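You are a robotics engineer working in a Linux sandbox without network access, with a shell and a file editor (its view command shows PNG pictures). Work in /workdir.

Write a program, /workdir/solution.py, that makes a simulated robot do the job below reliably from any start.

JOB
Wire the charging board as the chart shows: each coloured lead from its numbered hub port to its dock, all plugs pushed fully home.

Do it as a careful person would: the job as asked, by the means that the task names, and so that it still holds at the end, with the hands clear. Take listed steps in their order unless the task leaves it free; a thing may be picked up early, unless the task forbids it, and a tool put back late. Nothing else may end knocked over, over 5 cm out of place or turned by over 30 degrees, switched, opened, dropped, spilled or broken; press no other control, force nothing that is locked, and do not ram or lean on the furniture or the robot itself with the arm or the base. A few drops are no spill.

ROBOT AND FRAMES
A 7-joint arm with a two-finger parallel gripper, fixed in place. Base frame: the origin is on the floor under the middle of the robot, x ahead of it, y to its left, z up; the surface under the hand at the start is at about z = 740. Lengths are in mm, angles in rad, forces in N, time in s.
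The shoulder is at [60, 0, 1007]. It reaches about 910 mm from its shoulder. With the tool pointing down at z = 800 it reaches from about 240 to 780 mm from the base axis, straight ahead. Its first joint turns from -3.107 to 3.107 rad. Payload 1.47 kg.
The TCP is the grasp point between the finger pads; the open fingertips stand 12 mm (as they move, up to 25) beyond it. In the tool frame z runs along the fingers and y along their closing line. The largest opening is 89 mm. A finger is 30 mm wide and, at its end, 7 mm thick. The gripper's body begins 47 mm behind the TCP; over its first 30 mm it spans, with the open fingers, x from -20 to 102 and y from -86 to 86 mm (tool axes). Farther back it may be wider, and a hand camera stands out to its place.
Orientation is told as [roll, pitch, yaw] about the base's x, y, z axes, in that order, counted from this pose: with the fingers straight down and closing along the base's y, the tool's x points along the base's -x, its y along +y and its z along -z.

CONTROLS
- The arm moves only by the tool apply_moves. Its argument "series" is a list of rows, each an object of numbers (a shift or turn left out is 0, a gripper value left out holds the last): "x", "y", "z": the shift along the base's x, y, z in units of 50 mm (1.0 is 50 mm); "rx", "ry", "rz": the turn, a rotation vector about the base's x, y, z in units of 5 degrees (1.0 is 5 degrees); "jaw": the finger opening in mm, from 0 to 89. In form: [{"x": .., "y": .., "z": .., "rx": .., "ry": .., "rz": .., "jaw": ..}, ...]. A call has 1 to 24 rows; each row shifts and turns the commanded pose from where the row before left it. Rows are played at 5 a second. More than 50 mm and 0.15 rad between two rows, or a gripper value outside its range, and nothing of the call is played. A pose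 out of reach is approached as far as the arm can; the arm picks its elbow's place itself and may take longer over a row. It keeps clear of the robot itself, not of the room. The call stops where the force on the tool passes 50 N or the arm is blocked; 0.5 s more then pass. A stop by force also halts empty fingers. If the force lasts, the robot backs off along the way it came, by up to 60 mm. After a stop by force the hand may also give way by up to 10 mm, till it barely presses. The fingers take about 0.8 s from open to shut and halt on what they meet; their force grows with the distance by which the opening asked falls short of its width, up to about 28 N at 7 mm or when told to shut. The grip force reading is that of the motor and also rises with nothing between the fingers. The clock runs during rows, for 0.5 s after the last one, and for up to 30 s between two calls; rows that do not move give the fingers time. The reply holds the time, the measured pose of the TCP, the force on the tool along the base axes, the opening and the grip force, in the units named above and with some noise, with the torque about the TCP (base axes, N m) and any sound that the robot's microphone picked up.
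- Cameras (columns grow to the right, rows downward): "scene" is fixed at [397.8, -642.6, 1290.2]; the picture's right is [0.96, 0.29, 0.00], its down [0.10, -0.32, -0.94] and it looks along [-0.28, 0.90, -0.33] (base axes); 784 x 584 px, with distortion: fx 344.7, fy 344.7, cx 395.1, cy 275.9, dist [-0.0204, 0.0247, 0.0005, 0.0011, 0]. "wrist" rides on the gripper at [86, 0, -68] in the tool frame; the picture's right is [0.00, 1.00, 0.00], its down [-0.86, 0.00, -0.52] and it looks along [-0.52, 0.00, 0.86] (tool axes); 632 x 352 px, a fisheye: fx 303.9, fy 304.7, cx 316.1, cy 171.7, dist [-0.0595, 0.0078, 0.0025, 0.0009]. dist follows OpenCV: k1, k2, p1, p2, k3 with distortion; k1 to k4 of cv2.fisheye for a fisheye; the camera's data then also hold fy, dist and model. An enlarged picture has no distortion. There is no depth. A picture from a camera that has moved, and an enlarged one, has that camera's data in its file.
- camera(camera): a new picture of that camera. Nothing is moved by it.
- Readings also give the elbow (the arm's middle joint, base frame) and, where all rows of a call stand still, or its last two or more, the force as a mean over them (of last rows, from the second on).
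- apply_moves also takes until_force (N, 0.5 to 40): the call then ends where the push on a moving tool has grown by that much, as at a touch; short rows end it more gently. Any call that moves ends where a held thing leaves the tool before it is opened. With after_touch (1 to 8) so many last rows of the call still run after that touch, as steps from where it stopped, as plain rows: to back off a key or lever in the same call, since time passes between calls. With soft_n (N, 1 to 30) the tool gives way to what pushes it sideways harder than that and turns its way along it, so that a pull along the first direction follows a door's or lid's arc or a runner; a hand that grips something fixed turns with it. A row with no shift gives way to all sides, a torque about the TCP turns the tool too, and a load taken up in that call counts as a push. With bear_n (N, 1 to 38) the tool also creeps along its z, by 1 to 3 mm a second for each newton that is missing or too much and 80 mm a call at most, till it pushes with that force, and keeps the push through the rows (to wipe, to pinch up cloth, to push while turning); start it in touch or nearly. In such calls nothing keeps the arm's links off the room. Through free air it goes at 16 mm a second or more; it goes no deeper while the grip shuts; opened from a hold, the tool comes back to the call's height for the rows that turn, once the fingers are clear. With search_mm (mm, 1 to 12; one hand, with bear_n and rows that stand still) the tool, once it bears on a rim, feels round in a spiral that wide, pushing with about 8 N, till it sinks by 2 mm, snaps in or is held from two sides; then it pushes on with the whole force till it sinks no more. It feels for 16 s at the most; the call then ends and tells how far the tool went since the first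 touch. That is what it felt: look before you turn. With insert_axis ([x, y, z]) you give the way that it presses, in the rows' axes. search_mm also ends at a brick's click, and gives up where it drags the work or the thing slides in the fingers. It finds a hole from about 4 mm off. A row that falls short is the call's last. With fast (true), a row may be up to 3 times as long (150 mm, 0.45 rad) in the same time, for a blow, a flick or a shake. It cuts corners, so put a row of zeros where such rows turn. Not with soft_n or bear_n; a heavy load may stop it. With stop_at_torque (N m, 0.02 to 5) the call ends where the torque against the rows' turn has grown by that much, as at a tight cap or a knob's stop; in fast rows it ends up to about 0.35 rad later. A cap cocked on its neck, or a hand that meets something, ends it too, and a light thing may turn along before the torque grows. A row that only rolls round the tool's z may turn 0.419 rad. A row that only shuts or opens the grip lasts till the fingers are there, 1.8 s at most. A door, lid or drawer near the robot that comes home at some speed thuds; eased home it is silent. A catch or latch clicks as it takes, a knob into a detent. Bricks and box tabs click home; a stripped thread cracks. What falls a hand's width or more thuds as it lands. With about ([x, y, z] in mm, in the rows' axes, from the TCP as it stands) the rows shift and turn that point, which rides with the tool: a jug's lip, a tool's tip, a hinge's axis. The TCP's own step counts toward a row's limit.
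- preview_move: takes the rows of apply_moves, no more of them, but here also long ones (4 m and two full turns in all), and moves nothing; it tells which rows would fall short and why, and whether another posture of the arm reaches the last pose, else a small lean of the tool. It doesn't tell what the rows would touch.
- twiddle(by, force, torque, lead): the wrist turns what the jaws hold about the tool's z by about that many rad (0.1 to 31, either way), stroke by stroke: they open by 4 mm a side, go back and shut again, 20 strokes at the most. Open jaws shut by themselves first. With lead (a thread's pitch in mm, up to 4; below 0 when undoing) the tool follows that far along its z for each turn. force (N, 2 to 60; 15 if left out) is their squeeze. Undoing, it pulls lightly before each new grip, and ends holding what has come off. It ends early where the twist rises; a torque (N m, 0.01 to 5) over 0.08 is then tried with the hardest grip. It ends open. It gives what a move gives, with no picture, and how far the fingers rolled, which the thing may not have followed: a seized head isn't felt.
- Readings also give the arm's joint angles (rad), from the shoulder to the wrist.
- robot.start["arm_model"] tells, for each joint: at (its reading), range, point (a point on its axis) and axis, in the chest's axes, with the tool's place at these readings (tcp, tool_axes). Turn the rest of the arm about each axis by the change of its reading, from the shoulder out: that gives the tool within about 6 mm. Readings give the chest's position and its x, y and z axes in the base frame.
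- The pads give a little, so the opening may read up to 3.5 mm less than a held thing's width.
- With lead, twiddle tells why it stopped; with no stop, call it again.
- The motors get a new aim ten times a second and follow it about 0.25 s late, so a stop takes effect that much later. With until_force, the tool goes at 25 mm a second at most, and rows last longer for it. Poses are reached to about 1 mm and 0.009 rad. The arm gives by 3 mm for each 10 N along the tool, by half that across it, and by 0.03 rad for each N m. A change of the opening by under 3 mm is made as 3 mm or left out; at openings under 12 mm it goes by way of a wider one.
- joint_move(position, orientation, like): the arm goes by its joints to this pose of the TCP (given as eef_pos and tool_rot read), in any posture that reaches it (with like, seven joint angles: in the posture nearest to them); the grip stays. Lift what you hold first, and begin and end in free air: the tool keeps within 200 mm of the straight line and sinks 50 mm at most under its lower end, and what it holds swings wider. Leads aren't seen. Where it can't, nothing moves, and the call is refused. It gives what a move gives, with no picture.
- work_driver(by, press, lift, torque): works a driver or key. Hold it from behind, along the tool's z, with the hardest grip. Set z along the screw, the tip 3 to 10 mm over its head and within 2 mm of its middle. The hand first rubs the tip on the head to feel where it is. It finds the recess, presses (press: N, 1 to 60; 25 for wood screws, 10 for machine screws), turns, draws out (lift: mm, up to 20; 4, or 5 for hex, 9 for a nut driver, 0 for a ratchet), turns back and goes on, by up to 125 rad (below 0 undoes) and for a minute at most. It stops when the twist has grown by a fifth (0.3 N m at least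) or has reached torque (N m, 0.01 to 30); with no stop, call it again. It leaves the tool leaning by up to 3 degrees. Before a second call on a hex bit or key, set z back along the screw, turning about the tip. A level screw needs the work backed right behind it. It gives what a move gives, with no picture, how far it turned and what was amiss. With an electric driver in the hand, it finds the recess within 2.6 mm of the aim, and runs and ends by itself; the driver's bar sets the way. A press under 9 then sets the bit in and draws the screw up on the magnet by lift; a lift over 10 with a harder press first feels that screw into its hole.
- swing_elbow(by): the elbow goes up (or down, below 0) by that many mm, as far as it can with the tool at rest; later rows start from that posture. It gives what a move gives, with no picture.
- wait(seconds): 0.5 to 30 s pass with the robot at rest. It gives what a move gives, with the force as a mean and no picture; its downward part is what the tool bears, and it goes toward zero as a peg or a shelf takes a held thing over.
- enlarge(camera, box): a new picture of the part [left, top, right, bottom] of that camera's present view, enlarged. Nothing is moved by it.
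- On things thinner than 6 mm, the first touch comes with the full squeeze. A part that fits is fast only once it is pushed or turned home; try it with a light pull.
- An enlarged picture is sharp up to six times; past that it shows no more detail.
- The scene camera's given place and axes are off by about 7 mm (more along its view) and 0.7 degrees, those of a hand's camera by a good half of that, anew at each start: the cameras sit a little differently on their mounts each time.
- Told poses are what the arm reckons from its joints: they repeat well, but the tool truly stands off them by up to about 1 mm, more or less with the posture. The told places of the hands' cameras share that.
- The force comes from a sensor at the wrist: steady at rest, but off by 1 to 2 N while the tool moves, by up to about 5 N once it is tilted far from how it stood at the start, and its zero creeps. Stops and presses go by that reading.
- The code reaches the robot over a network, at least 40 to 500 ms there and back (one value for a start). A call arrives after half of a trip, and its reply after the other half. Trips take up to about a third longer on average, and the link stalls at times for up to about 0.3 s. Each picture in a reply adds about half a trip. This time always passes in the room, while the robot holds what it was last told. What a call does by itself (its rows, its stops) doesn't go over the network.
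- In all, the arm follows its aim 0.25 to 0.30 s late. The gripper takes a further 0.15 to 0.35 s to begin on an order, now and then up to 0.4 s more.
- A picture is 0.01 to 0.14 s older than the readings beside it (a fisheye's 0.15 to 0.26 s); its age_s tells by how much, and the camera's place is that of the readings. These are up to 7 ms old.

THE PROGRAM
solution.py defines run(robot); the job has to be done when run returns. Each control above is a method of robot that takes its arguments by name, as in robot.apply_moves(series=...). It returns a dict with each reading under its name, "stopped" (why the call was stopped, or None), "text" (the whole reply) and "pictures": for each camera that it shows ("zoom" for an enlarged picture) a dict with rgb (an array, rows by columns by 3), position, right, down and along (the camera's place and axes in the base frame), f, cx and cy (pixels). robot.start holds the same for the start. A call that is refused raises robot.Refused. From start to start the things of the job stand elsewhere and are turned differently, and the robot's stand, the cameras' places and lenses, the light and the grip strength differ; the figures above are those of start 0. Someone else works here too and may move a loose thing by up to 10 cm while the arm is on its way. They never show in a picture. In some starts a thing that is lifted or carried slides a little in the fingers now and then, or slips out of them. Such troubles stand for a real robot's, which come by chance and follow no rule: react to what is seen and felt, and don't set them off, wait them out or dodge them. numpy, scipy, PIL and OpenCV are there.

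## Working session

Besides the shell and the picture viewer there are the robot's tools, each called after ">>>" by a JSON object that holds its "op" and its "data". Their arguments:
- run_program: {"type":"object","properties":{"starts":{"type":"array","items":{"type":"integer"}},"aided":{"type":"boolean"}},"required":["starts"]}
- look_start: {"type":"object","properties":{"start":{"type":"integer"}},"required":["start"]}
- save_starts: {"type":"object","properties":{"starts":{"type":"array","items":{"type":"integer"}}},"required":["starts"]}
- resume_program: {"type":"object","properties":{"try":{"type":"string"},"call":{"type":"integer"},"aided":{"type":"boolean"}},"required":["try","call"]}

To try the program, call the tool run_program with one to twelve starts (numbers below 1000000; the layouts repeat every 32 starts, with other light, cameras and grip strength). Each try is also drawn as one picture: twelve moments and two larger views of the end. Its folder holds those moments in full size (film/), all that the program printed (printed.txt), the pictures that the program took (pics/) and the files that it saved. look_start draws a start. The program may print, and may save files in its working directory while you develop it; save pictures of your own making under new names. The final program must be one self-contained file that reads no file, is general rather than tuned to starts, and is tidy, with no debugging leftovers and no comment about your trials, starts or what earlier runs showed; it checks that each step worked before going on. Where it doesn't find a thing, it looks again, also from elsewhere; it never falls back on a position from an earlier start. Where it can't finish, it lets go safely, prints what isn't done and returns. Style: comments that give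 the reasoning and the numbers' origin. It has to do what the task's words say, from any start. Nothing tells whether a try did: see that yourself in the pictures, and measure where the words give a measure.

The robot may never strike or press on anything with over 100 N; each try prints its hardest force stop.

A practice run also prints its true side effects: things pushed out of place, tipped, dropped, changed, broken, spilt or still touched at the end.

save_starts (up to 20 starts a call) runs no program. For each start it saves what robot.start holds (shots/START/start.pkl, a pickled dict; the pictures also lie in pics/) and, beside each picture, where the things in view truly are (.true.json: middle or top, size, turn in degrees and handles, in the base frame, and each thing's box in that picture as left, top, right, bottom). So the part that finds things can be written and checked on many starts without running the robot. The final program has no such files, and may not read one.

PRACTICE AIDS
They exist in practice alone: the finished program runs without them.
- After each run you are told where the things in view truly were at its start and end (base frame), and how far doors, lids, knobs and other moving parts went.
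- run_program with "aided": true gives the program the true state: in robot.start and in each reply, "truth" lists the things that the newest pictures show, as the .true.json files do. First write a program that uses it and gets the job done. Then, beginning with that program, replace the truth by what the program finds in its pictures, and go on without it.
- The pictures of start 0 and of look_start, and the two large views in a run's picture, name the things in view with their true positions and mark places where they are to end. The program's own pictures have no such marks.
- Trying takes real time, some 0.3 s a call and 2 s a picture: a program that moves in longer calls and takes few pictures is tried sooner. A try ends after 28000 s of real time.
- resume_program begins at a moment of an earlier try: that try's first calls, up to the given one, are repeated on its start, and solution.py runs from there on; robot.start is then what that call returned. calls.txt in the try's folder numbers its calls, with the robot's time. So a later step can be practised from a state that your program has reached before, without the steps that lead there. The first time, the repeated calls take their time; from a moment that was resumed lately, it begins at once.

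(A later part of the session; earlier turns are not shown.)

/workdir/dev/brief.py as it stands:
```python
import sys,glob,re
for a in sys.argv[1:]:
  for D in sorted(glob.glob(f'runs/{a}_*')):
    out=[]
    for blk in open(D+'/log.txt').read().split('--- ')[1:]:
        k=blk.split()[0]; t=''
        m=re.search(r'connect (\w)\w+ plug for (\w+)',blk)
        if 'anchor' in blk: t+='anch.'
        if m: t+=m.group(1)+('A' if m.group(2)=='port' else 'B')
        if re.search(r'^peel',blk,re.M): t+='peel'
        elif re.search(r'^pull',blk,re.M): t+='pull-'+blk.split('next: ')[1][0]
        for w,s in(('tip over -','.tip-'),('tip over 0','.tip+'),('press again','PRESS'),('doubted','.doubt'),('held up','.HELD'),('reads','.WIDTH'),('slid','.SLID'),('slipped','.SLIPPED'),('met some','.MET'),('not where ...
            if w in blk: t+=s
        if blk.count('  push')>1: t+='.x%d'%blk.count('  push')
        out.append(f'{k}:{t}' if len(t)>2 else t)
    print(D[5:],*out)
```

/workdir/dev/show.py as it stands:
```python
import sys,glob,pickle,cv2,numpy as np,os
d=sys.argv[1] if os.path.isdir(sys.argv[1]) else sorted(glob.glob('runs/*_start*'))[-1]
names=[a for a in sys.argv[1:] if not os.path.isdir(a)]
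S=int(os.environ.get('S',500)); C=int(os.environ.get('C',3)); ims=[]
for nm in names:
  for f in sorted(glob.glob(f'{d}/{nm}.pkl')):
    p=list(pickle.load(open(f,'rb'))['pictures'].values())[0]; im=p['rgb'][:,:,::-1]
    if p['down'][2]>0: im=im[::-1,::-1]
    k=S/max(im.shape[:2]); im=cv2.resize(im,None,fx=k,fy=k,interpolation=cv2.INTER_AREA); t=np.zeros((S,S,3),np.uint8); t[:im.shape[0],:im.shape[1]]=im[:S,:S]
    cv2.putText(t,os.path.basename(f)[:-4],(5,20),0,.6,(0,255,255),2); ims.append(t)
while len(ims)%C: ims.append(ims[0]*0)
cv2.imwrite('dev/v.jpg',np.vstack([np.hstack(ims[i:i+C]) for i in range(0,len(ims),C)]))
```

>>> {"op": "run_program", "data": {"starts": [30,4,5,8,9,10,15,18,22,26,27,29]}}

```text
start 30: the program ran to its end; ended at 1267 s after 484 calls; force stops 0; side effects: none; picture: runs/024_start30/film.png
truly, at the start (base frame, mm): blue lead middle [623.0, 81.0, 743.0]; blue plug middle [505.0, 142.0, 745.0], turned 50.0 degrees; blue plug middle [545.0, 187.0, 745.0], turned 50.0 degrees; orange lead middle [447.0, 468.0, 743.0]; orange plug middle [478.0, 339.0, 745.0], turned -153.0 degrees; orange plug middle [532.0, 365.0, 746.0], turned -153.0 degrees; green lead middle [316.0, 324.0, 743.0]; green plug middle [400.0, 220.0, 745.0], turned -128.0 degrees; green plug middle [438.0, 267.0, 746.0], turned -128.0 degrees; red lead middle [683.0, 206.0, 743.0]; red plug middle [571.0, 273.0, 745.0], turned 51.0 degrees; red plug middle [610.0, 319.0, 745.0], turned 51.0 degrees
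truly, at the end (base frame, mm): blue lead middle [392.0, 458.0, 757.0]; blue plug middle [522.0, 434.0, 780.0], turned -53.0 degrees; blue plug middle [452.0, 518.0, 780.0], turned -50.0 degrees; orange lead middle [400.0, 463.0, 767.0]; orange plug middle [549.0, 403.0, 780.0], turned -51.0 degrees; orange plug middle [370.0, 618.0, 780.0], turned -50.0 degrees; green lead middle [620.0, 211.0, 771.0]; green plug middle [574.0, 372.0, 780.0], turned -49.0 degrees; green plug middle [753.0, 157.0, 780.0], turned 130.0 degrees; red lead middle [548.0, 230.0, 759.0]; red plug middle [600.0, 342.0, 780.0], turned -50.0 degrees; red plug middle [669.0, 256.0, 780.0], turned -50.0 degrees; travel toothbrush middle [427.0, 666.0, 915.0], turned -50.0 degrees; face brush middle [507.0, 564.0, 853.0], turned -50.0 degrees
the blue plug for port 1 has slid in the fingers
rounds 10 left []

start 4: the program ran to its end; ended at 1198 s after 497 calls; force stops 0; side effects: none; picture: runs/024_start4/film.png
truly, at the start (base frame, mm): blue lead middle [472.0, 214.0, 743.0]; blue plug middle [369.0, 298.0, 745.0], turned 38.0 degrees; blue plug middle [417.0, 334.0, 745.0], turned 38.0 degrees; orange lead middle [310.0, 588.0, 743.0]; orange plug middle [377.0, 482.0, 745.0], turned -147.0 degrees; orange plug middle [427.0, 514.0, 746.0], turned -147.0 degrees; green lead middle [145.0, 479.0, 743.0]; green plug middle [230.0, 375.0, 745.0], turned -128.0 degrees; green plug middle [267.0, 422.0, 746.0], turned -128.0 degrees; red lead middle [607.0, 197.0, 743.0]; red plug middle [512.0, 290.0, 745.0], turned 33.0 degrees; red plug middle [562.0, 321.0, 745.0], turned 33.0 degrees; lash curler middle [674.0, 392.0, 864.0], turned -41.0 degrees
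truly, at the end (base frame, mm): blue lead middle [334.0, 433.0, 763.0]; blue plug middle [451.0, 487.0, 780.0], turned -42.0 degrees; blue plug middle [368.0, 558.0, 780.0], turned -41.0 degrees; orange lead middle [329.0, 495.0, 766.0]; orange plug middle [481.0, 461.0, 780.0], turned -42.0 degrees; orange plug middle [271.0, 644.0, 780.0], turned -40.0 degrees; green lead middle [576.0, 280.0, 767.0]; green plug middle [512.0, 434.0, 780.0], turned -40.0 degrees; green plug middle [723.0, 250.0, 780.0], turned 139.0 degrees; red lead middle [514.0, 286.0, 760.0]; red plug middle [542.0, 408.0, 780.0], turned -41.0 degrees; red plug middle [624.0, 335.0, 780.0], turned -41.0 degrees; travel toothbrush middle [320.0, 701.0, 915.0], turned -41.0 degrees; face brush middle [415.0, 613.0, 853.0], turned -41.0 degrees
rounds 11 left []

start 5: the program ran to its end; ended at 1328 s after 536 calls; force stops 0; side effects: none; picture: runs/024_start5/film.png
truly, at the start (base frame, mm): blue lead middle [372.0, 123.0, 743.0]; blue plug middle [294.0, 231.0, 745.0], turned 23.0 degrees; blue plug middle [350.0, 253.0, 745.0], turned 23.0 degrees; orange lead middle [111.0, 496.0, 744.0]; orange plug middle [212.0, 422.0, 745.0], turned -114.0 degrees; orange plug middle [247.0, 465.0, 746.0], turned -114.0 degrees; green lead middle [85.0, 422.0, 744.0]; green plug middle [169.0, 314.0, 745.0], turned -131.0 degrees; green plug middle [200.0, 365.0, 746.0], turned -130.0 degrees; red lead middle [433.0, 314.0, 743.0]; red plug middle [316.0, 371.0, 745.0], turned 56.0 degrees; red plug middle [351.0, 420.0, 745.0], turned 56.0 degrees; lash curler middle [488.0, 416.0, 864.0], turned -43.0 degrees; water flosser middle [583.0, 327.0, 907.0], turned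 -43.0 degrees; wiring chart middle [524.0, 628.0, 873.0], turned -33.0 degrees; face brush middle [237.0, 645.0, 853.0], turned -43.0 degrees
truly, at the end (base frame, mm): blue lead middle [143.0, 502.0, 757.0]; blue plug middle [269.0, 518.0, 780.0], turned -44.0 degrees; blue plug middle [188.0, 592.0, 780.0], turned 137.0 degrees; orange lead middle [123.0, 507.0, 760.0]; orange plug middle [298.0, 491.0, 780.0], turned -44.0 degrees; orange plug middle [94.0, 682.0, 780.0], turned -42.0 degrees; green lead middle [397.0, 320.0, 759.0]; green plug middle [328.0, 463.0, 780.0], turned -41.0 degrees; green plug middle [532.0, 273.0, 780.0], turned 136.0 degrees; red lead middle [314.0, 324.0, 760.0]; red plug middle [357.0, 436.0, 780.0], turned -43.0 degrees; red plug middle [437.0, 360.0, 780.0], turned -43.0 degrees; travel toothbrush middle [145.0, 736.0, 915.0], turned -43.0 degrees; face brush middle [237.0, 645.0, 853.0], turned -43.0 degrees
rounds 13 left []

start 8: the program ran to its end; ended at 1084 s after 476 calls; force stops 0; side effects: none; picture: runs/024_start8/film.png
truly, at the start (base frame, mm): blue lead middle [406.0, 93.0, 743.0]; blue plug middle [315.0, 190.0, 745.0], turned 30.0 degrees; blue plug middle [367.0, 219.0, 745.0], turned 30.0 degrees; orange lead middle [251.0, 525.0, 743.0]; orange plug middle [311.0, 410.0, 745.0], turned -145.0 degrees; orange plug middle [360.0, 444.0, 746.0], turned -145.0 degrees; green lead middle [17.0, 469.0, 742.0]; green plug middle [122.0, 387.0, 745.0], turned -115.0 degrees; green plug middle [147.0, 440.0, 746.0], turned -115.0 degrees; red lead middle [457.0, 274.0, 743.0]; red plug middle [364.0, 369.0, 745.0], turned 31.0 degrees; red plug middle [416.0, 399.0, 745.0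], turned 31.0 degrees
truly, at the end (base frame, mm): blue lead middle [226.0, 431.0, 756.0]; blue plug middle [342.0, 476.0, 780.0], turned -47.0 degrees; blue plug middle [266.0, 556.0, 780.0], turned 133.0 degrees; orange lead middle [220.0, 498.0, 762.0]; orange plug middle [369.0, 447.0, 780.0], turned -48.0 degrees; orange plug middle [178.0, 651.0, 780.0], turned -46.0 degrees; green lead middle [437.0, 262.0, 772.0]; green plug middle [396.0, 418.0, 780.0], turned -46.0 degrees; green plug middle [588.0, 214.0, 780.0], turned 133.0 degrees; red lead middle [404.0, 269.0, 764.0]; red plug middle [424.0, 389.0, 780.0], turned -47.0 degrees; red plug middle [498.0, 307.0, 780.0], turned -46.0 degrees; travel toothbrush middle [232.0, 702.0, 915.0], turned -47.0 degrees; face brush middle [318.0, 605.0, 853.0], turned -47.0 degrees
rounds 10 left []

start 9: the program ran to its end; ended at 1040 s after 477 calls; force stops 0; side effects: none; picture: runs/024_start9/film.png
truly, at the start (base frame, mm): blue lead middle [488.0, 100.0, 743.0]; blue plug middle [366.0, 153.0, 745.0], turned 53.0 degrees; blue plug middle [403.0, 201.0, 745.0], turned 53.0 degrees; orange lead middle [156.0, 567.0, 743.0]; orange plug middle [247.0, 469.0, 745.0], turned -124.0 degrees; orange plug middle [281.0, 519.0, 746.0], turned -124.0 degrees; green lead middle [109.0, 407.0, 743.0]; green plug middle [214.0, 325.0, 745.0], turned -115.0 degrees; green plug middle [240.0, 379.0, 746.0], turned -115.0 degrees; red lead middle [484.0, 255.0, 743.0]; red plug middle [357.0, 284.0, 745.0], turned 70.0 degrees; red plug middle [379.0, 340.0, 745.0], turned 70.0 degrees; travel toothbrush middle [211.0, 707.0, 915.0], turned -47.0 degrees; face brush middle [297.0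, 610.0, 853.0], turned -47.0 degrees
truly, at the end (base frame, mm): blue lead middle [187.0, 498.0, 756.0]; blue plug middle [320.0, 481.0, 780.0], turned -48.0 degrees; blue plug middle [244.0, 561.0, 780.0], turned -47.0 degrees; orange lead middle [196.0, 502.0, 766.0]; orange plug middle [348.0, 452.0, 780.0], turned -48.0 degrees; orange plug middle [157.0, 656.0, 780.0], turned -46.0 degrees; green lead middle [394.0, 256.0, 765.0]; green plug middle [376.0, 423.0, 780.0], turned -46.0 degrees; green plug middle [568.0, 219.0, 780.0], turned -47.0 degrees; red lead middle [362.0, 281.0, 760.0]; red plug middle [403.0, 394.0, 780.0], turned -47.0 degrees; red plug middle [477.0, 313.0, 780.0], turned -46.0 degrees; water flosser middle [622.0, 270.0, 907.0], turned -47.0 degrees; lash curler middle [533.0, 365.0, 864.0], turned -47.0 degrees
rounds 10 left []

start 10: the program ran to its end; ended at 1034 s after 454 calls; force stops 0; side effects: none; picture: runs/024_start10/film.png
truly, at the start (base frame, mm): blue lead middle [498.0, 128.0, 743.0]; blue plug middle [393.0, 215.0, 745.0], turned 41.0 degrees; blue plug middle [443.0, 244.0, 745.0], turned 36.0 degrees; orange lead middle [191.0, 561.0, 743.0]; orange plug middle [279.0, 462.0, 745.0], turned -125.0 degrees; orange plug middle [314.0, 510.0, 746.0], turned -125.0 degrees; green lead middle [225.0, 418.0, 743.0]; green plug middle [330.0, 336.0, 745.0], turned -115.0 degrees; green plug middle [356.0, 390.0, 746.0], turned -115.0 degrees; red lead middle [544.0, 225.0, 743.0]; red plug middle [447.0, 314.0, 745.0], turned 35.0 degrees; red plug middle [496.0, 349.0, 745.0], turned 29.0 degrees; water flosser middle [676.0, 307.0, 907.0], turned -43.0 degrees; lash curler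 middle [581.0, 396.0, 864.0], turned -43.0 degrees
truly, at the end (base frame, mm): blue lead middle [269.0, 439.0, 756.0]; blue plug middle [362.0, 498.0, 780.0], turned -43.0 degrees; blue plug middle [281.0, 572.0, 780.0], turned 138.0 degrees; orange lead middle [241.0, 518.0, 763.0]; orange plug middle [391.0, 471.0, 780.0], turned -44.0 degrees; orange plug middle [187.0, 662.0, 780.0], turned -42.0 degrees; green lead middle [484.0, 264.0, 760.0]; green plug middle [421.0, 443.0, 780.0], turned -42.0 degrees; green plug middle [625.0, 253.0, 780.0], turned -43.0 degrees; red lead middle [412.0, 300.0, 759.0]; red plug middle [450.0, 416.0, 780.0], turned -43.0 degrees; red plug middle [529.0, 340.0, 780.0], turned -43.0 degrees; travel toothbrush middle [237.0, 717.0, 915.0], turned -43.0 degrees; face brush middle [330.0, 625.0, 853.0], turned -43.0 degrees
rounds 9 left []

start 15: the program ran to its end; ended at 1041 s after 452 calls; force stops 0; side effects: none; picture: runs/024_start15/film.png
truly, at the start (base frame, mm): blue lead middle [508.0, 93.0, 743.0]; blue plug middle [396.0, 164.0, 745.0], turned 45.0 degrees; blue plug middle [439.0, 206.0, 745.0], turned 45.0 degrees; orange lead middle [259.0, 410.0, 743.0]; orange plug middle [344.0, 301.0, 745.0], turned -99.0 degrees; orange plug middle [354.0, 360.0, 746.0], turned -99.0 degrees; green lead middle [146.0, 463.0, 743.0]; green plug middle [203.0, 342.0, 745.0], turned -142.0 degrees; green plug middle [250.0, 378.0, 746.0], turned -142.0 degrees; red lead middle [665.0, 178.0, 743.0]; red plug middle [546.0, 227.0, 745.0], turned 62.0 degrees; red plug middle [576.0, 280.0, 745.0], turned 62.0 degrees; travel toothbrush middle [289.0, 662.0, 915.0], turned -43.0 degrees
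truly, at the end (base frame, mm): blue lead middle [296.0, 392.0, 760.0]; blue plug middle [413.0, 443.0, 780.0], turned -44.0 degrees; blue plug middle [332.0, 517.0, 780.0], turned -43.0 degrees; orange lead middle [307.0, 506.0, 762.0]; orange plug middle [442.0, 416.0, 780.0], turned -44.0 degrees; orange plug middle [238.0, 607.0, 780.0], turned -43.0 degrees; green lead middle [534.0, 232.0, 769.0]; green plug middle [472.0, 388.0, 780.0], turned -43.0 degrees; green plug middle [676.0, 197.0, 780.0], turned 137.0 degrees; red lead middle [462.0, 244.0, 759.0]; red plug middle [501.0, 361.0, 780.0], turned -43.0 degrees; red plug middle [580.0, 285.0, 780.0], turned -43.0 degrees; travel toothbrush middle [289.0, 662.0, 915.0], turned -43.0 degrees; face brush middle [381.0, 570.0, 853.0], turned -43.0 degrees
rounds 9 left []

start 18: the program ran to its end; ended at 1430 s after 657 calls; force stops 0; side effects: none; picture: runs/024_start18/film.png
truly, at the start (base frame, mm): blue lead middle [503.0, 145.0, 743.0]; blue plug middle [405.0, 235.0, 745.0], turned 35.0 degrees; blue plug middle [455.0, 268.0, 745.0], turned 35.0 degrees; orange lead middle [216.0, 701.0, 774.0]; orange plug middle [234.0, 586.0, 745.0], turned -164.0 degrees; orange plug middle [291.0, 603.0, 746.0], turned -164.0 degrees; green lead middle [218.0, 497.0, 743.0]; green plug middle [288.0, 383.0, 745.0], turned -135.0 degrees; green plug middle [331.0, 425.0, 746.0], turned -135.0 degrees; red lead middle [505.0, 377.0, 743.0]; red plug middle [382.0, 427.0, 745.0], turned 55.0 degrees; red plug middle [418.0, 476.0, 745.0], turned 55.0 degrees; water flosser middle [690.0, 345.0, 907.0], turned -43.0 degrees; lash curler middle [595.0, 433.0, 864.0], turned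 -43.0 degrees
truly, at the end (base frame, mm): blue lead middle [242.0, 519.0, 759.0]; blue plug middle [375.0, 535.0, 780.0], turned -43.0 degrees; blue plug middle [293.0, 608.0, 781.0], turned 137.0 degrees; orange lead middle [251.0, 538.0, 769.0]; orange plug middle [404.0, 508.0, 780.0], turned -45.0 degrees; orange plug middle [199.0, 698.0, 780.0], turned 138.0 degrees; green lead middle [465.0, 316.0, 766.0]; green plug middle [434.0, 480.0, 780.0], turned -42.0 degrees; green plug middle [640.0, 290.0, 780.0], turned -43.0 degrees; red lead middle [434.0, 333.0, 760.0]; red plug middle [463.0, 453.0, 780.0], turned -43.0 degrees; red plug middle [543.0, 377.0, 780.0], turned -43.0 degrees; water flosser middle [690.0, 345.0, 907.0], turned -43.0 degrees; lash curler middle [595.0, 433.0, 864.0], turned -43.0 degrees
the orange plug for the toothbrush has slid in the fingers
the orange lead is not where it was seen
the orange lead is not where it was seen
the orange lead is not where it was seen
the orange lead is not where it was seen
rounds 20 left []

start 22: the program ran to its end; ended at 1218 s after 511 calls; force stops 0; side effects: none; picture: runs/024_start22/film.png
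truly, at the start (base frame, mm): blue lead middle [607.0, 85.0, 744.0]; blue plug middle [510.0, 175.0, 745.0], turned 34.0 degrees; blue plug middle [560.0, 208.0, 745.0], turned 34.0 degrees; orange lead middle [333.0, 523.0, 743.0]; orange plug middle [417.0, 420.0, 745.0], turned -128.0 degrees; orange plug middle [454.0, 467.0, 746.0], turned -128.0 degrees; green lead middle [195.0, 541.0, 743.0]; green plug middle [208.0, 408.0, 745.0], turned -162.0 degrees; green plug middle [265.0, 426.0, 746.0], turned -162.0 degrees; red lead middle [605.0, 188.0, 767.0]; red plug middle [533.0, 278.0, 745.0], turned 26.0 degrees; red plug middle [588.0, 303.0, 745.0], turned 26.0 degrees
truly, at the end (base frame, mm): blue lead middle [308.0, 456.0, 774.0]; blue plug middle [431.0, 486.0, 780.0], turned 130.0 degrees; blue plug middle [358.0, 569.0, 780.0], turned -49.0 degrees; orange lead middle [290.0, 494.0, 758.0]; orange plug middle [456.0, 455.0, 780.0], turned -50.0 degrees; orange plug middle [275.0, 668.0, 780.0], turned 131.0 degrees; green lead middle [529.0, 262.0, 769.0]; green plug middle [483.0, 425.0, 780.0], turned -49.0 degrees; green plug middle [665.0, 212.0, 780.0], turned 130.0 degrees; red lead middle [475.0, 279.0, 769.0]; red plug middle [509.0, 394.0, 780.0], turned -49.0 degrees; red plug middle [579.0, 310.0, 780.0], turned -50.0 degrees; travel toothbrush middle [331.0, 717.0, 915.0], turned -50.0 degrees; face brush middle [413.0, 616.0, 853.0], turned -50.0 degrees
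the fingers met something 10 mm above the table
rounds 12 left []

start 26: the program ran to its end; ended at 1221 s after 478 calls; force stops 0; side effects: none; picture: runs/024_start26/film.png
truly, at the start (base frame, mm): blue lead middle [367.0, 311.0, 743.0]; blue plug middle [236.0, 334.0, 745.0], turned 67.0 degrees; blue plug middle [260.0, 389.0, 745.0], turned 67.0 degrees; orange lead middle [203.0, 606.0, 743.0]; orange plug middle [244.0, 479.0, 745.0], turned -149.0 degrees; orange plug middle [295.0, 509.0, 746.0], turned -149.0 degrees; green lead middle [33.0, 627.0, 743.0]; green plug middle [108.0, 516.0, 745.0], turned -133.0 degrees; green plug middle [149.0, 560.0, 746.0], turned -133.0 degrees; red lead middle [556.0, 267.0, 743.0]; red plug middle [445.0, 341.0, 745.0], turned 43.0 degrees; red plug middle [489.0, 381.0, 745.0], turned 43.0 degrees; lash curler middle [543.0, 441.0, 864.0], turned -44.0 degrees; water flosser middle [636.0, 350.0, 907.0], turned -44.0 degrees
truly, at the end (base frame, mm): blue lead middle [192.0, 560.0, 756.0]; blue plug middle [327.0, 549.0, 780.0], turned -46.0 degrees; blue plug middle [247.0, 625.0, 780.0], turned -45.0 degrees; orange lead middle [201.0, 562.0, 766.0]; orange plug middle [355.0, 521.0, 780.0], turned -45.0 degrees; orange plug middle [156.0, 716.0, 780.0], turned -44.0 degrees; green lead middle [446.0, 340.0, 768.0]; green plug middle [384.0, 492.0, 780.0], turned -44.0 degrees; green plug middle [584.0, 297.0, 779.0], turned 135.0 degrees; red lead middle [375.0, 350.0, 760.0]; red plug middle [413.0, 465.0, 780.0], turned -45.0 degrees; red plug middle [490.0, 387.0, 780.0], turned -44.0 degrees; water flosser middle [636.0, 350.0, 907.0], turned -44.0 degrees; lash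 curler middle [543.0, 441.0, 864.0], turned -44.0 degrees
rounds 10 left []

start 27: the program ran to its end; ended at 1030 s after 453 calls; force stops 0; side effects: none; picture: runs/024_start27/film.png
truly, at the start (base frame, mm): blue lead middle [558.0, -64.0, 743.0]; blue plug middle [472.0, 38.0, 745.0], turned 27.0 degrees; blue plug middle [526.0, 64.0, 745.0], turned 27.0 degrees; orange lead middle [350.0, 382.0, 743.0]; orange plug middle [431.0, 276.0, 745.0], turned -129.0 degrees; orange plug middle [470.0, 322.0, 746.0], turned -129.0 degrees; green lead middle [254.0, 267.0, 743.0]; green plug middle [333.0, 159.0, 745.0], turned -131.0 degrees; green plug middle [372.0, 205.0, 746.0], turned -131.0 degrees; red lead middle [613.0, 126.0, 743.0]; red plug middle [493.0, 168.0, 745.0], turned 68.0 degrees; red plug middle [517.0, 223.0, 745.0], turned 68.0 degrees; lash curler middle [682.0, 212.0, 864.0], turned -52.0 degrees; water flosser middle [762.0, 110.0, 907.0], turned -52.0 degrees
truly, at the end (base frame, mm): blue lead middle [362.0, 302.0, 775.0]; blue plug middle [481.0, 347.0, 780.0], turned 128.0 degrees; blue plug middle [413.0, 433.0, 780.0], turned -51.0 degrees; orange lead middle [345.0, 365.0, 757.0]; orange plug middle [506.0, 316.0, 780.0], turned -52.0 degrees; orange plug middle [333.0, 536.0, 780.0], turned 132.0 degrees; green lead middle [566.0, 121.0, 768.0]; green plug middle [531.0, 284.0, 780.0], turned -51.0 degrees; green plug middle [703.0, 64.0, 780.0], turned 128.0 degrees; red lead middle [498.0, 145.0, 759.0]; red plug middle [555.0, 252.0, 780.0], turned -52.0 degrees; red plug middle [622.0, 165.0, 780.0], turned -52.0 degrees; travel toothbrush middle [392.0, 582.0, 915.0], turned -52.0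 degrees; face brush middle [469.0, 477.0, 853.0], turned -52.0 degrees
rounds 9 left []

start 29: the program ran to its end; ended at 1586 s after 631 calls; force stops 0; side effects: none; picture: runs/024_start29/film.png
truly, at the start (base frame, mm): blue lead middle [512.0, 209.0, 743.0]; blue plug middle [386.0, 253.0, 745.0], turned 58.0 degrees; blue plug middle [420.0, 303.0, 746.0], turned 58.0 degrees; orange lead middle [165.0, 523.0, 743.0]; orange plug middle [255.0, 417.0, 745.0], turned -105.0 degrees; orange plug middle [271.0, 475.0, 746.0], turned -105.0 degrees; green lead middle [-5.0, 493.0, 739.0]; green plug middle [123.0, 456.0, 745.0], turned -93.0 degrees; green plug middle [127.0, 515.0, 746.0], turned -93.0 degrees; red lead middle [446.0, 356.0, 743.0]; red plug middle [357.0, 455.0, 745.0], turned 29.0 degrees; red plug middle [410.0, 483.0, 745.0], turned 29.0 degrees; lash curler middle [528.0, 490.0, 864.0], turned -39.0 degrees; water flosser middle [629.0, 409.0, 907.0], turned -39.0 degrees
truly, at the end (base frame, mm): blue lead middle [196.0, 518.0, 757.0]; blue plug middle [302.0, 578.0, 780.0], turned -39.0 degrees; blue plug middle [216.0, 646.0, 780.0], turned 141.0 degrees; orange lead middle [162.0, 605.0, 759.0]; orange plug middle [333.0, 552.0, 780.0], turned -40.0 degrees; orange plug middle [116.0, 729.0, 780.0], turned -38.0 degrees; green lead middle [409.0, 409.0, 757.0]; green plug middle [364.0, 527.0, 780.0], turned 141.0 degrees; green plug middle [581.0, 351.0, 780.0], turned -40.0 degrees; red lead middle [365.0, 385.0, 759.0]; red plug middle [395.0, 502.0, 780.0], turned -39.0 degrees; red plug middle [480.0, 432.0, 780.0], turned -39.0 degrees; travel toothbrush middle [163.0, 787.0, 915.0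], turned -39.0 degrees; face brush middle [262.0, 702.0, 853.0], turned -39.0 degrees
the orange plug for the toothbrush has slid in the fingers
the green lead is not where it was seen
rounds 17 left []
```

```bash
cd /workdir; cp -r dev/src dev/src_024; python3 dev/brief.py 024; STEP=1.7 python3 dev/sv.py 18:1-3,6-17; grep -h -B3 "slid" runs/024_*/log.txt | cut -c1-130 | grep sight
```

```text
024_start10 oA oB bA bB rA rB gA gB 
024_start15 oA oB bA bB rA rB gA gB 
024_start18 rA rB gA gB oA 6:oB.SLID 7:pull-o.MOVED 8:pull-o 9:pull-o 10:pull-o.MOVED 11:pull-o 12:pull-o 13:pull-o.MOVED 14:pull-o bA bB 17:pull-o.MOVED 18:pull-o oB 
024_start22 1:peel 2:pull-o.MET 3:pull-o oA oB bB bA rA rB gA gB 
024_start26 rA 2:rB.tip- rB gA gB oA oB bA bB 
024_start27 oA oB bB bA rA rB gA gB 
024_start29 oA 2:oB.SLID gB 4:gA.tip- 5:gA.tip+ 6:gA.tip+ 7:pull-g.MOVED 8:pull-g 9:gA.tip- gA oB bA bB 14:pull-r rA rB 
024_start30 oA oB 3:bA.SLID bA bB rA rB gA gB 
024_start4 1:pull-o oA oB bA rA rB 7:pull-b bB gA gB 
024_start5 1:peel 2:peel 3:peel 4:anch.oB gA gB oA bA bB 10:pull-r rA rB 
024_start8 rA 2:pull-r rB oA oB bA bB gA gB 
024_start9 rA rB gA gB oA oB bA 8:bB.tip- bB 
  sight 0.97 [ 30.1  -0.5 -19.7] [-0.8 -0.5  3.5] 6.6 [ 0.1 -0.   0.8] 11.6 [ 1.4  0.9  0.1  1.2 -0.1  1.  -2.5]
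  sight 1.00 [ 33.6  -0.7 -33.7] [ 2.1 -0.7 -6.4] -16.6 [0.2 0.  0. ] 11.6 [ 1.5  0.9  0.1  1.2 -0.2  0.9 -2.4]
  sight 1.00 [ 30.5  -0.  -25. ] [ 0.8 -0.   3.9] 11.3 None 16.9 [ 0.6  0.6  0.2  1.8 -0.2  0.6 -2.9]
```

View /workdir/dev/v.jpg

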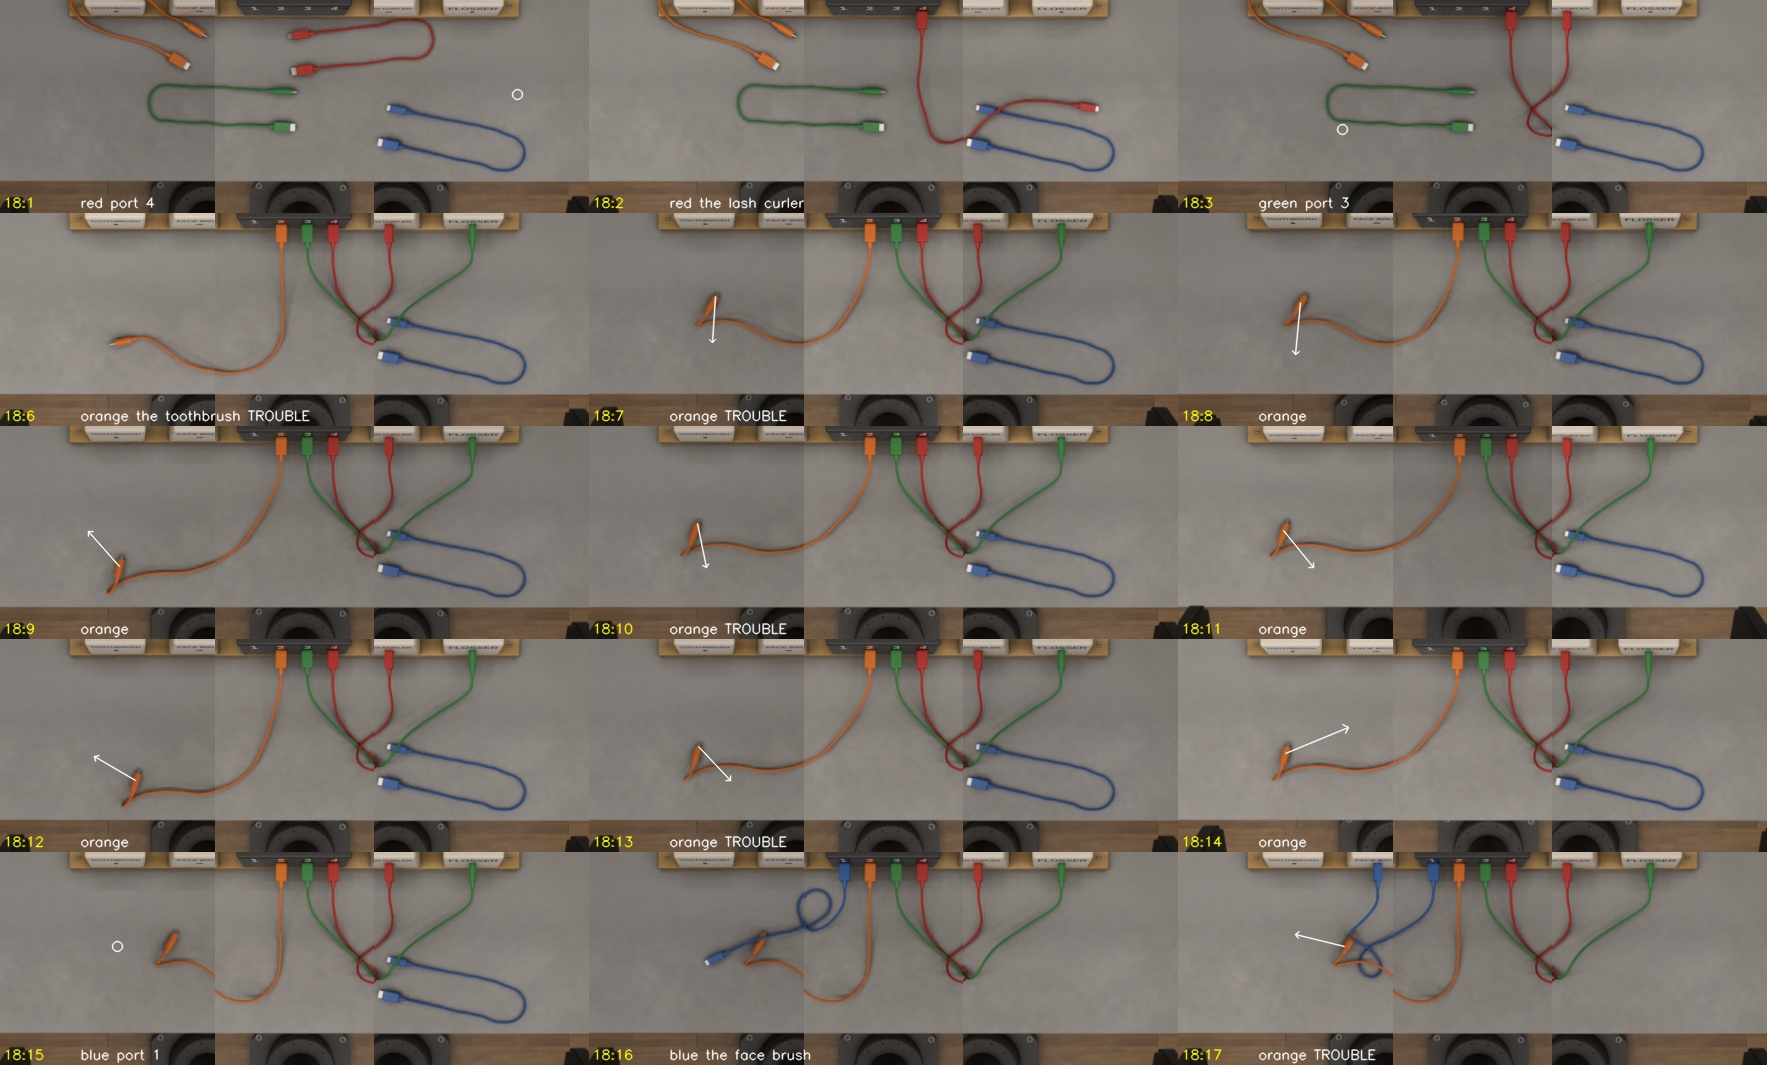

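```bash
cd /workdir; S=330 C=5 python3 dev/show.py runs/024_start18 06s0 07h0 09h0 14h0 19h0; cp dev/v.jpg /tmp/a.jpg; STEP=1.82 python3 dev/sv.py 29:2-10; python3 - <<'E'
import cv2,numpy as np
a=cv2.imread('/tmp/a.jpg'); b=cv2.imread('/workdir/dev/v.jpg'); a=cv2.resize(a,(b.shape[1],a.shape[0])); cv2.imwrite('/workdir/dev/v.jpg',np.vstack([a,b]))
E
sed -n '/^--- 2 /,/^--- 11 /p' runs/024_start29/log.txt | grep "hover\|grip\|tip\|sight\|between" | cut -c1-110; for s in 26 9; do grep -B3 "tip over" runs/024_start$s/log.txt | grep -v touch; done; grep -h "sight" runs/02[134]_*/log.txt | awk -F']' '{split($3,a," "); if (a[1]>5||a[1]<-5) printf "%s ",a[1]}'
```

```text
  hover barrel 0.63 [-314.  -181.3  745.8] [1.  0.9 0.4] [-1.5 -1.3]
  grip 11.6 28.1
  sight 1.00 [ 33.6  -0.7 -33.7] [ 2.1 -0.7 -6.4] -16.6 [0.2 0.  0. ] 11.6 [ 1.5  0.9  0.1  1.2 -0.2  0.9 -2.4
  hover barrel 0.80 [-155.9 -173.4  745.3] [ 0.7 -0.6  0.3] [0.5 3.7]
  grip 11.6 28.1
  sight 0.91 [ 30.3  -0.4 -26.6] [-0.4 -0.4  0.5] -0.6 [0.  0.  0.1] 11.6 [ 1.   0.6 -0.5  1.8  0.5  0.7  2.5]
  hover USB-A 0.89 [  21.1 -146.1  747.3] [-0.5  1.3  0.1] [ 0. 87.]
  grip 10.0 28.4
  tip over -0.8 [  30. -150.  758.] 0.0
  hover USB-A 0.92 [  20.8 -147.1  746.9] [-0.9  1.1 -0.5] [  6.9 -88.6]
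  grip 10.0 27.7
  tip over 0.8 [  30. -150.  758.] 1.4
  hover USB-A 0.96 [  15.6 -159.3  748.3] [-1.6 -0.1 -0.8] [ -0.7 -66.9]
  grip 10.0 28.1
  tip over 0.8 [ 440. -210.  758.] 0.5
  between 0.48 0.0
  between 1.0 0.0
  grip 2.7 28.0
  hover USB-A 0.77 [ 134.2 -142.2  745.3] [ 1.2 -0.2  0.4] [-0.3  9.5]
  grip 19.2 27.8
  tip over -0.8 [ 120. -150.  758.] -2.1
  hover USB-A 0.96 [  66.5 -223.2  744.2] [-0.7 -1.6  0.4] [-1.3  0.4]
  grip 16.7 28.0
  sight 1.00 [ 30.7  -0.6 -27.4] [ 0.4 -0.6  0.7] 1.1 [0.1 0.  0.4] 17.3 [ 0.8  0.5  0.2  1.9 -0.2  0.6 -2.8]
  hover USB-C 0.96 [ 267.4 -223.3  745.9] [ 1.1 -1.7 -0. ] [ 0.3 88.3]
  grip 10.0 27.9
  tip over -0.8 [ 260. -210.  758.] -0.8
  hover USB-C 0.95 [-274.5 -222.9  745.8] [-0.4  0.  -0.4] [-0.7 88.1]
  grip 10.0 28.0
  tip over -0.8 [-270. -210.  758.] -0.0
-12.1 -8.6 -6.8 -16.0 -12.5 16.8 6.7 12.2 -11.3 -5.6 -6.5 6.6 -5.1 -16.6 11.3 7.9 6.6 8.7 7.6 8.0 
```

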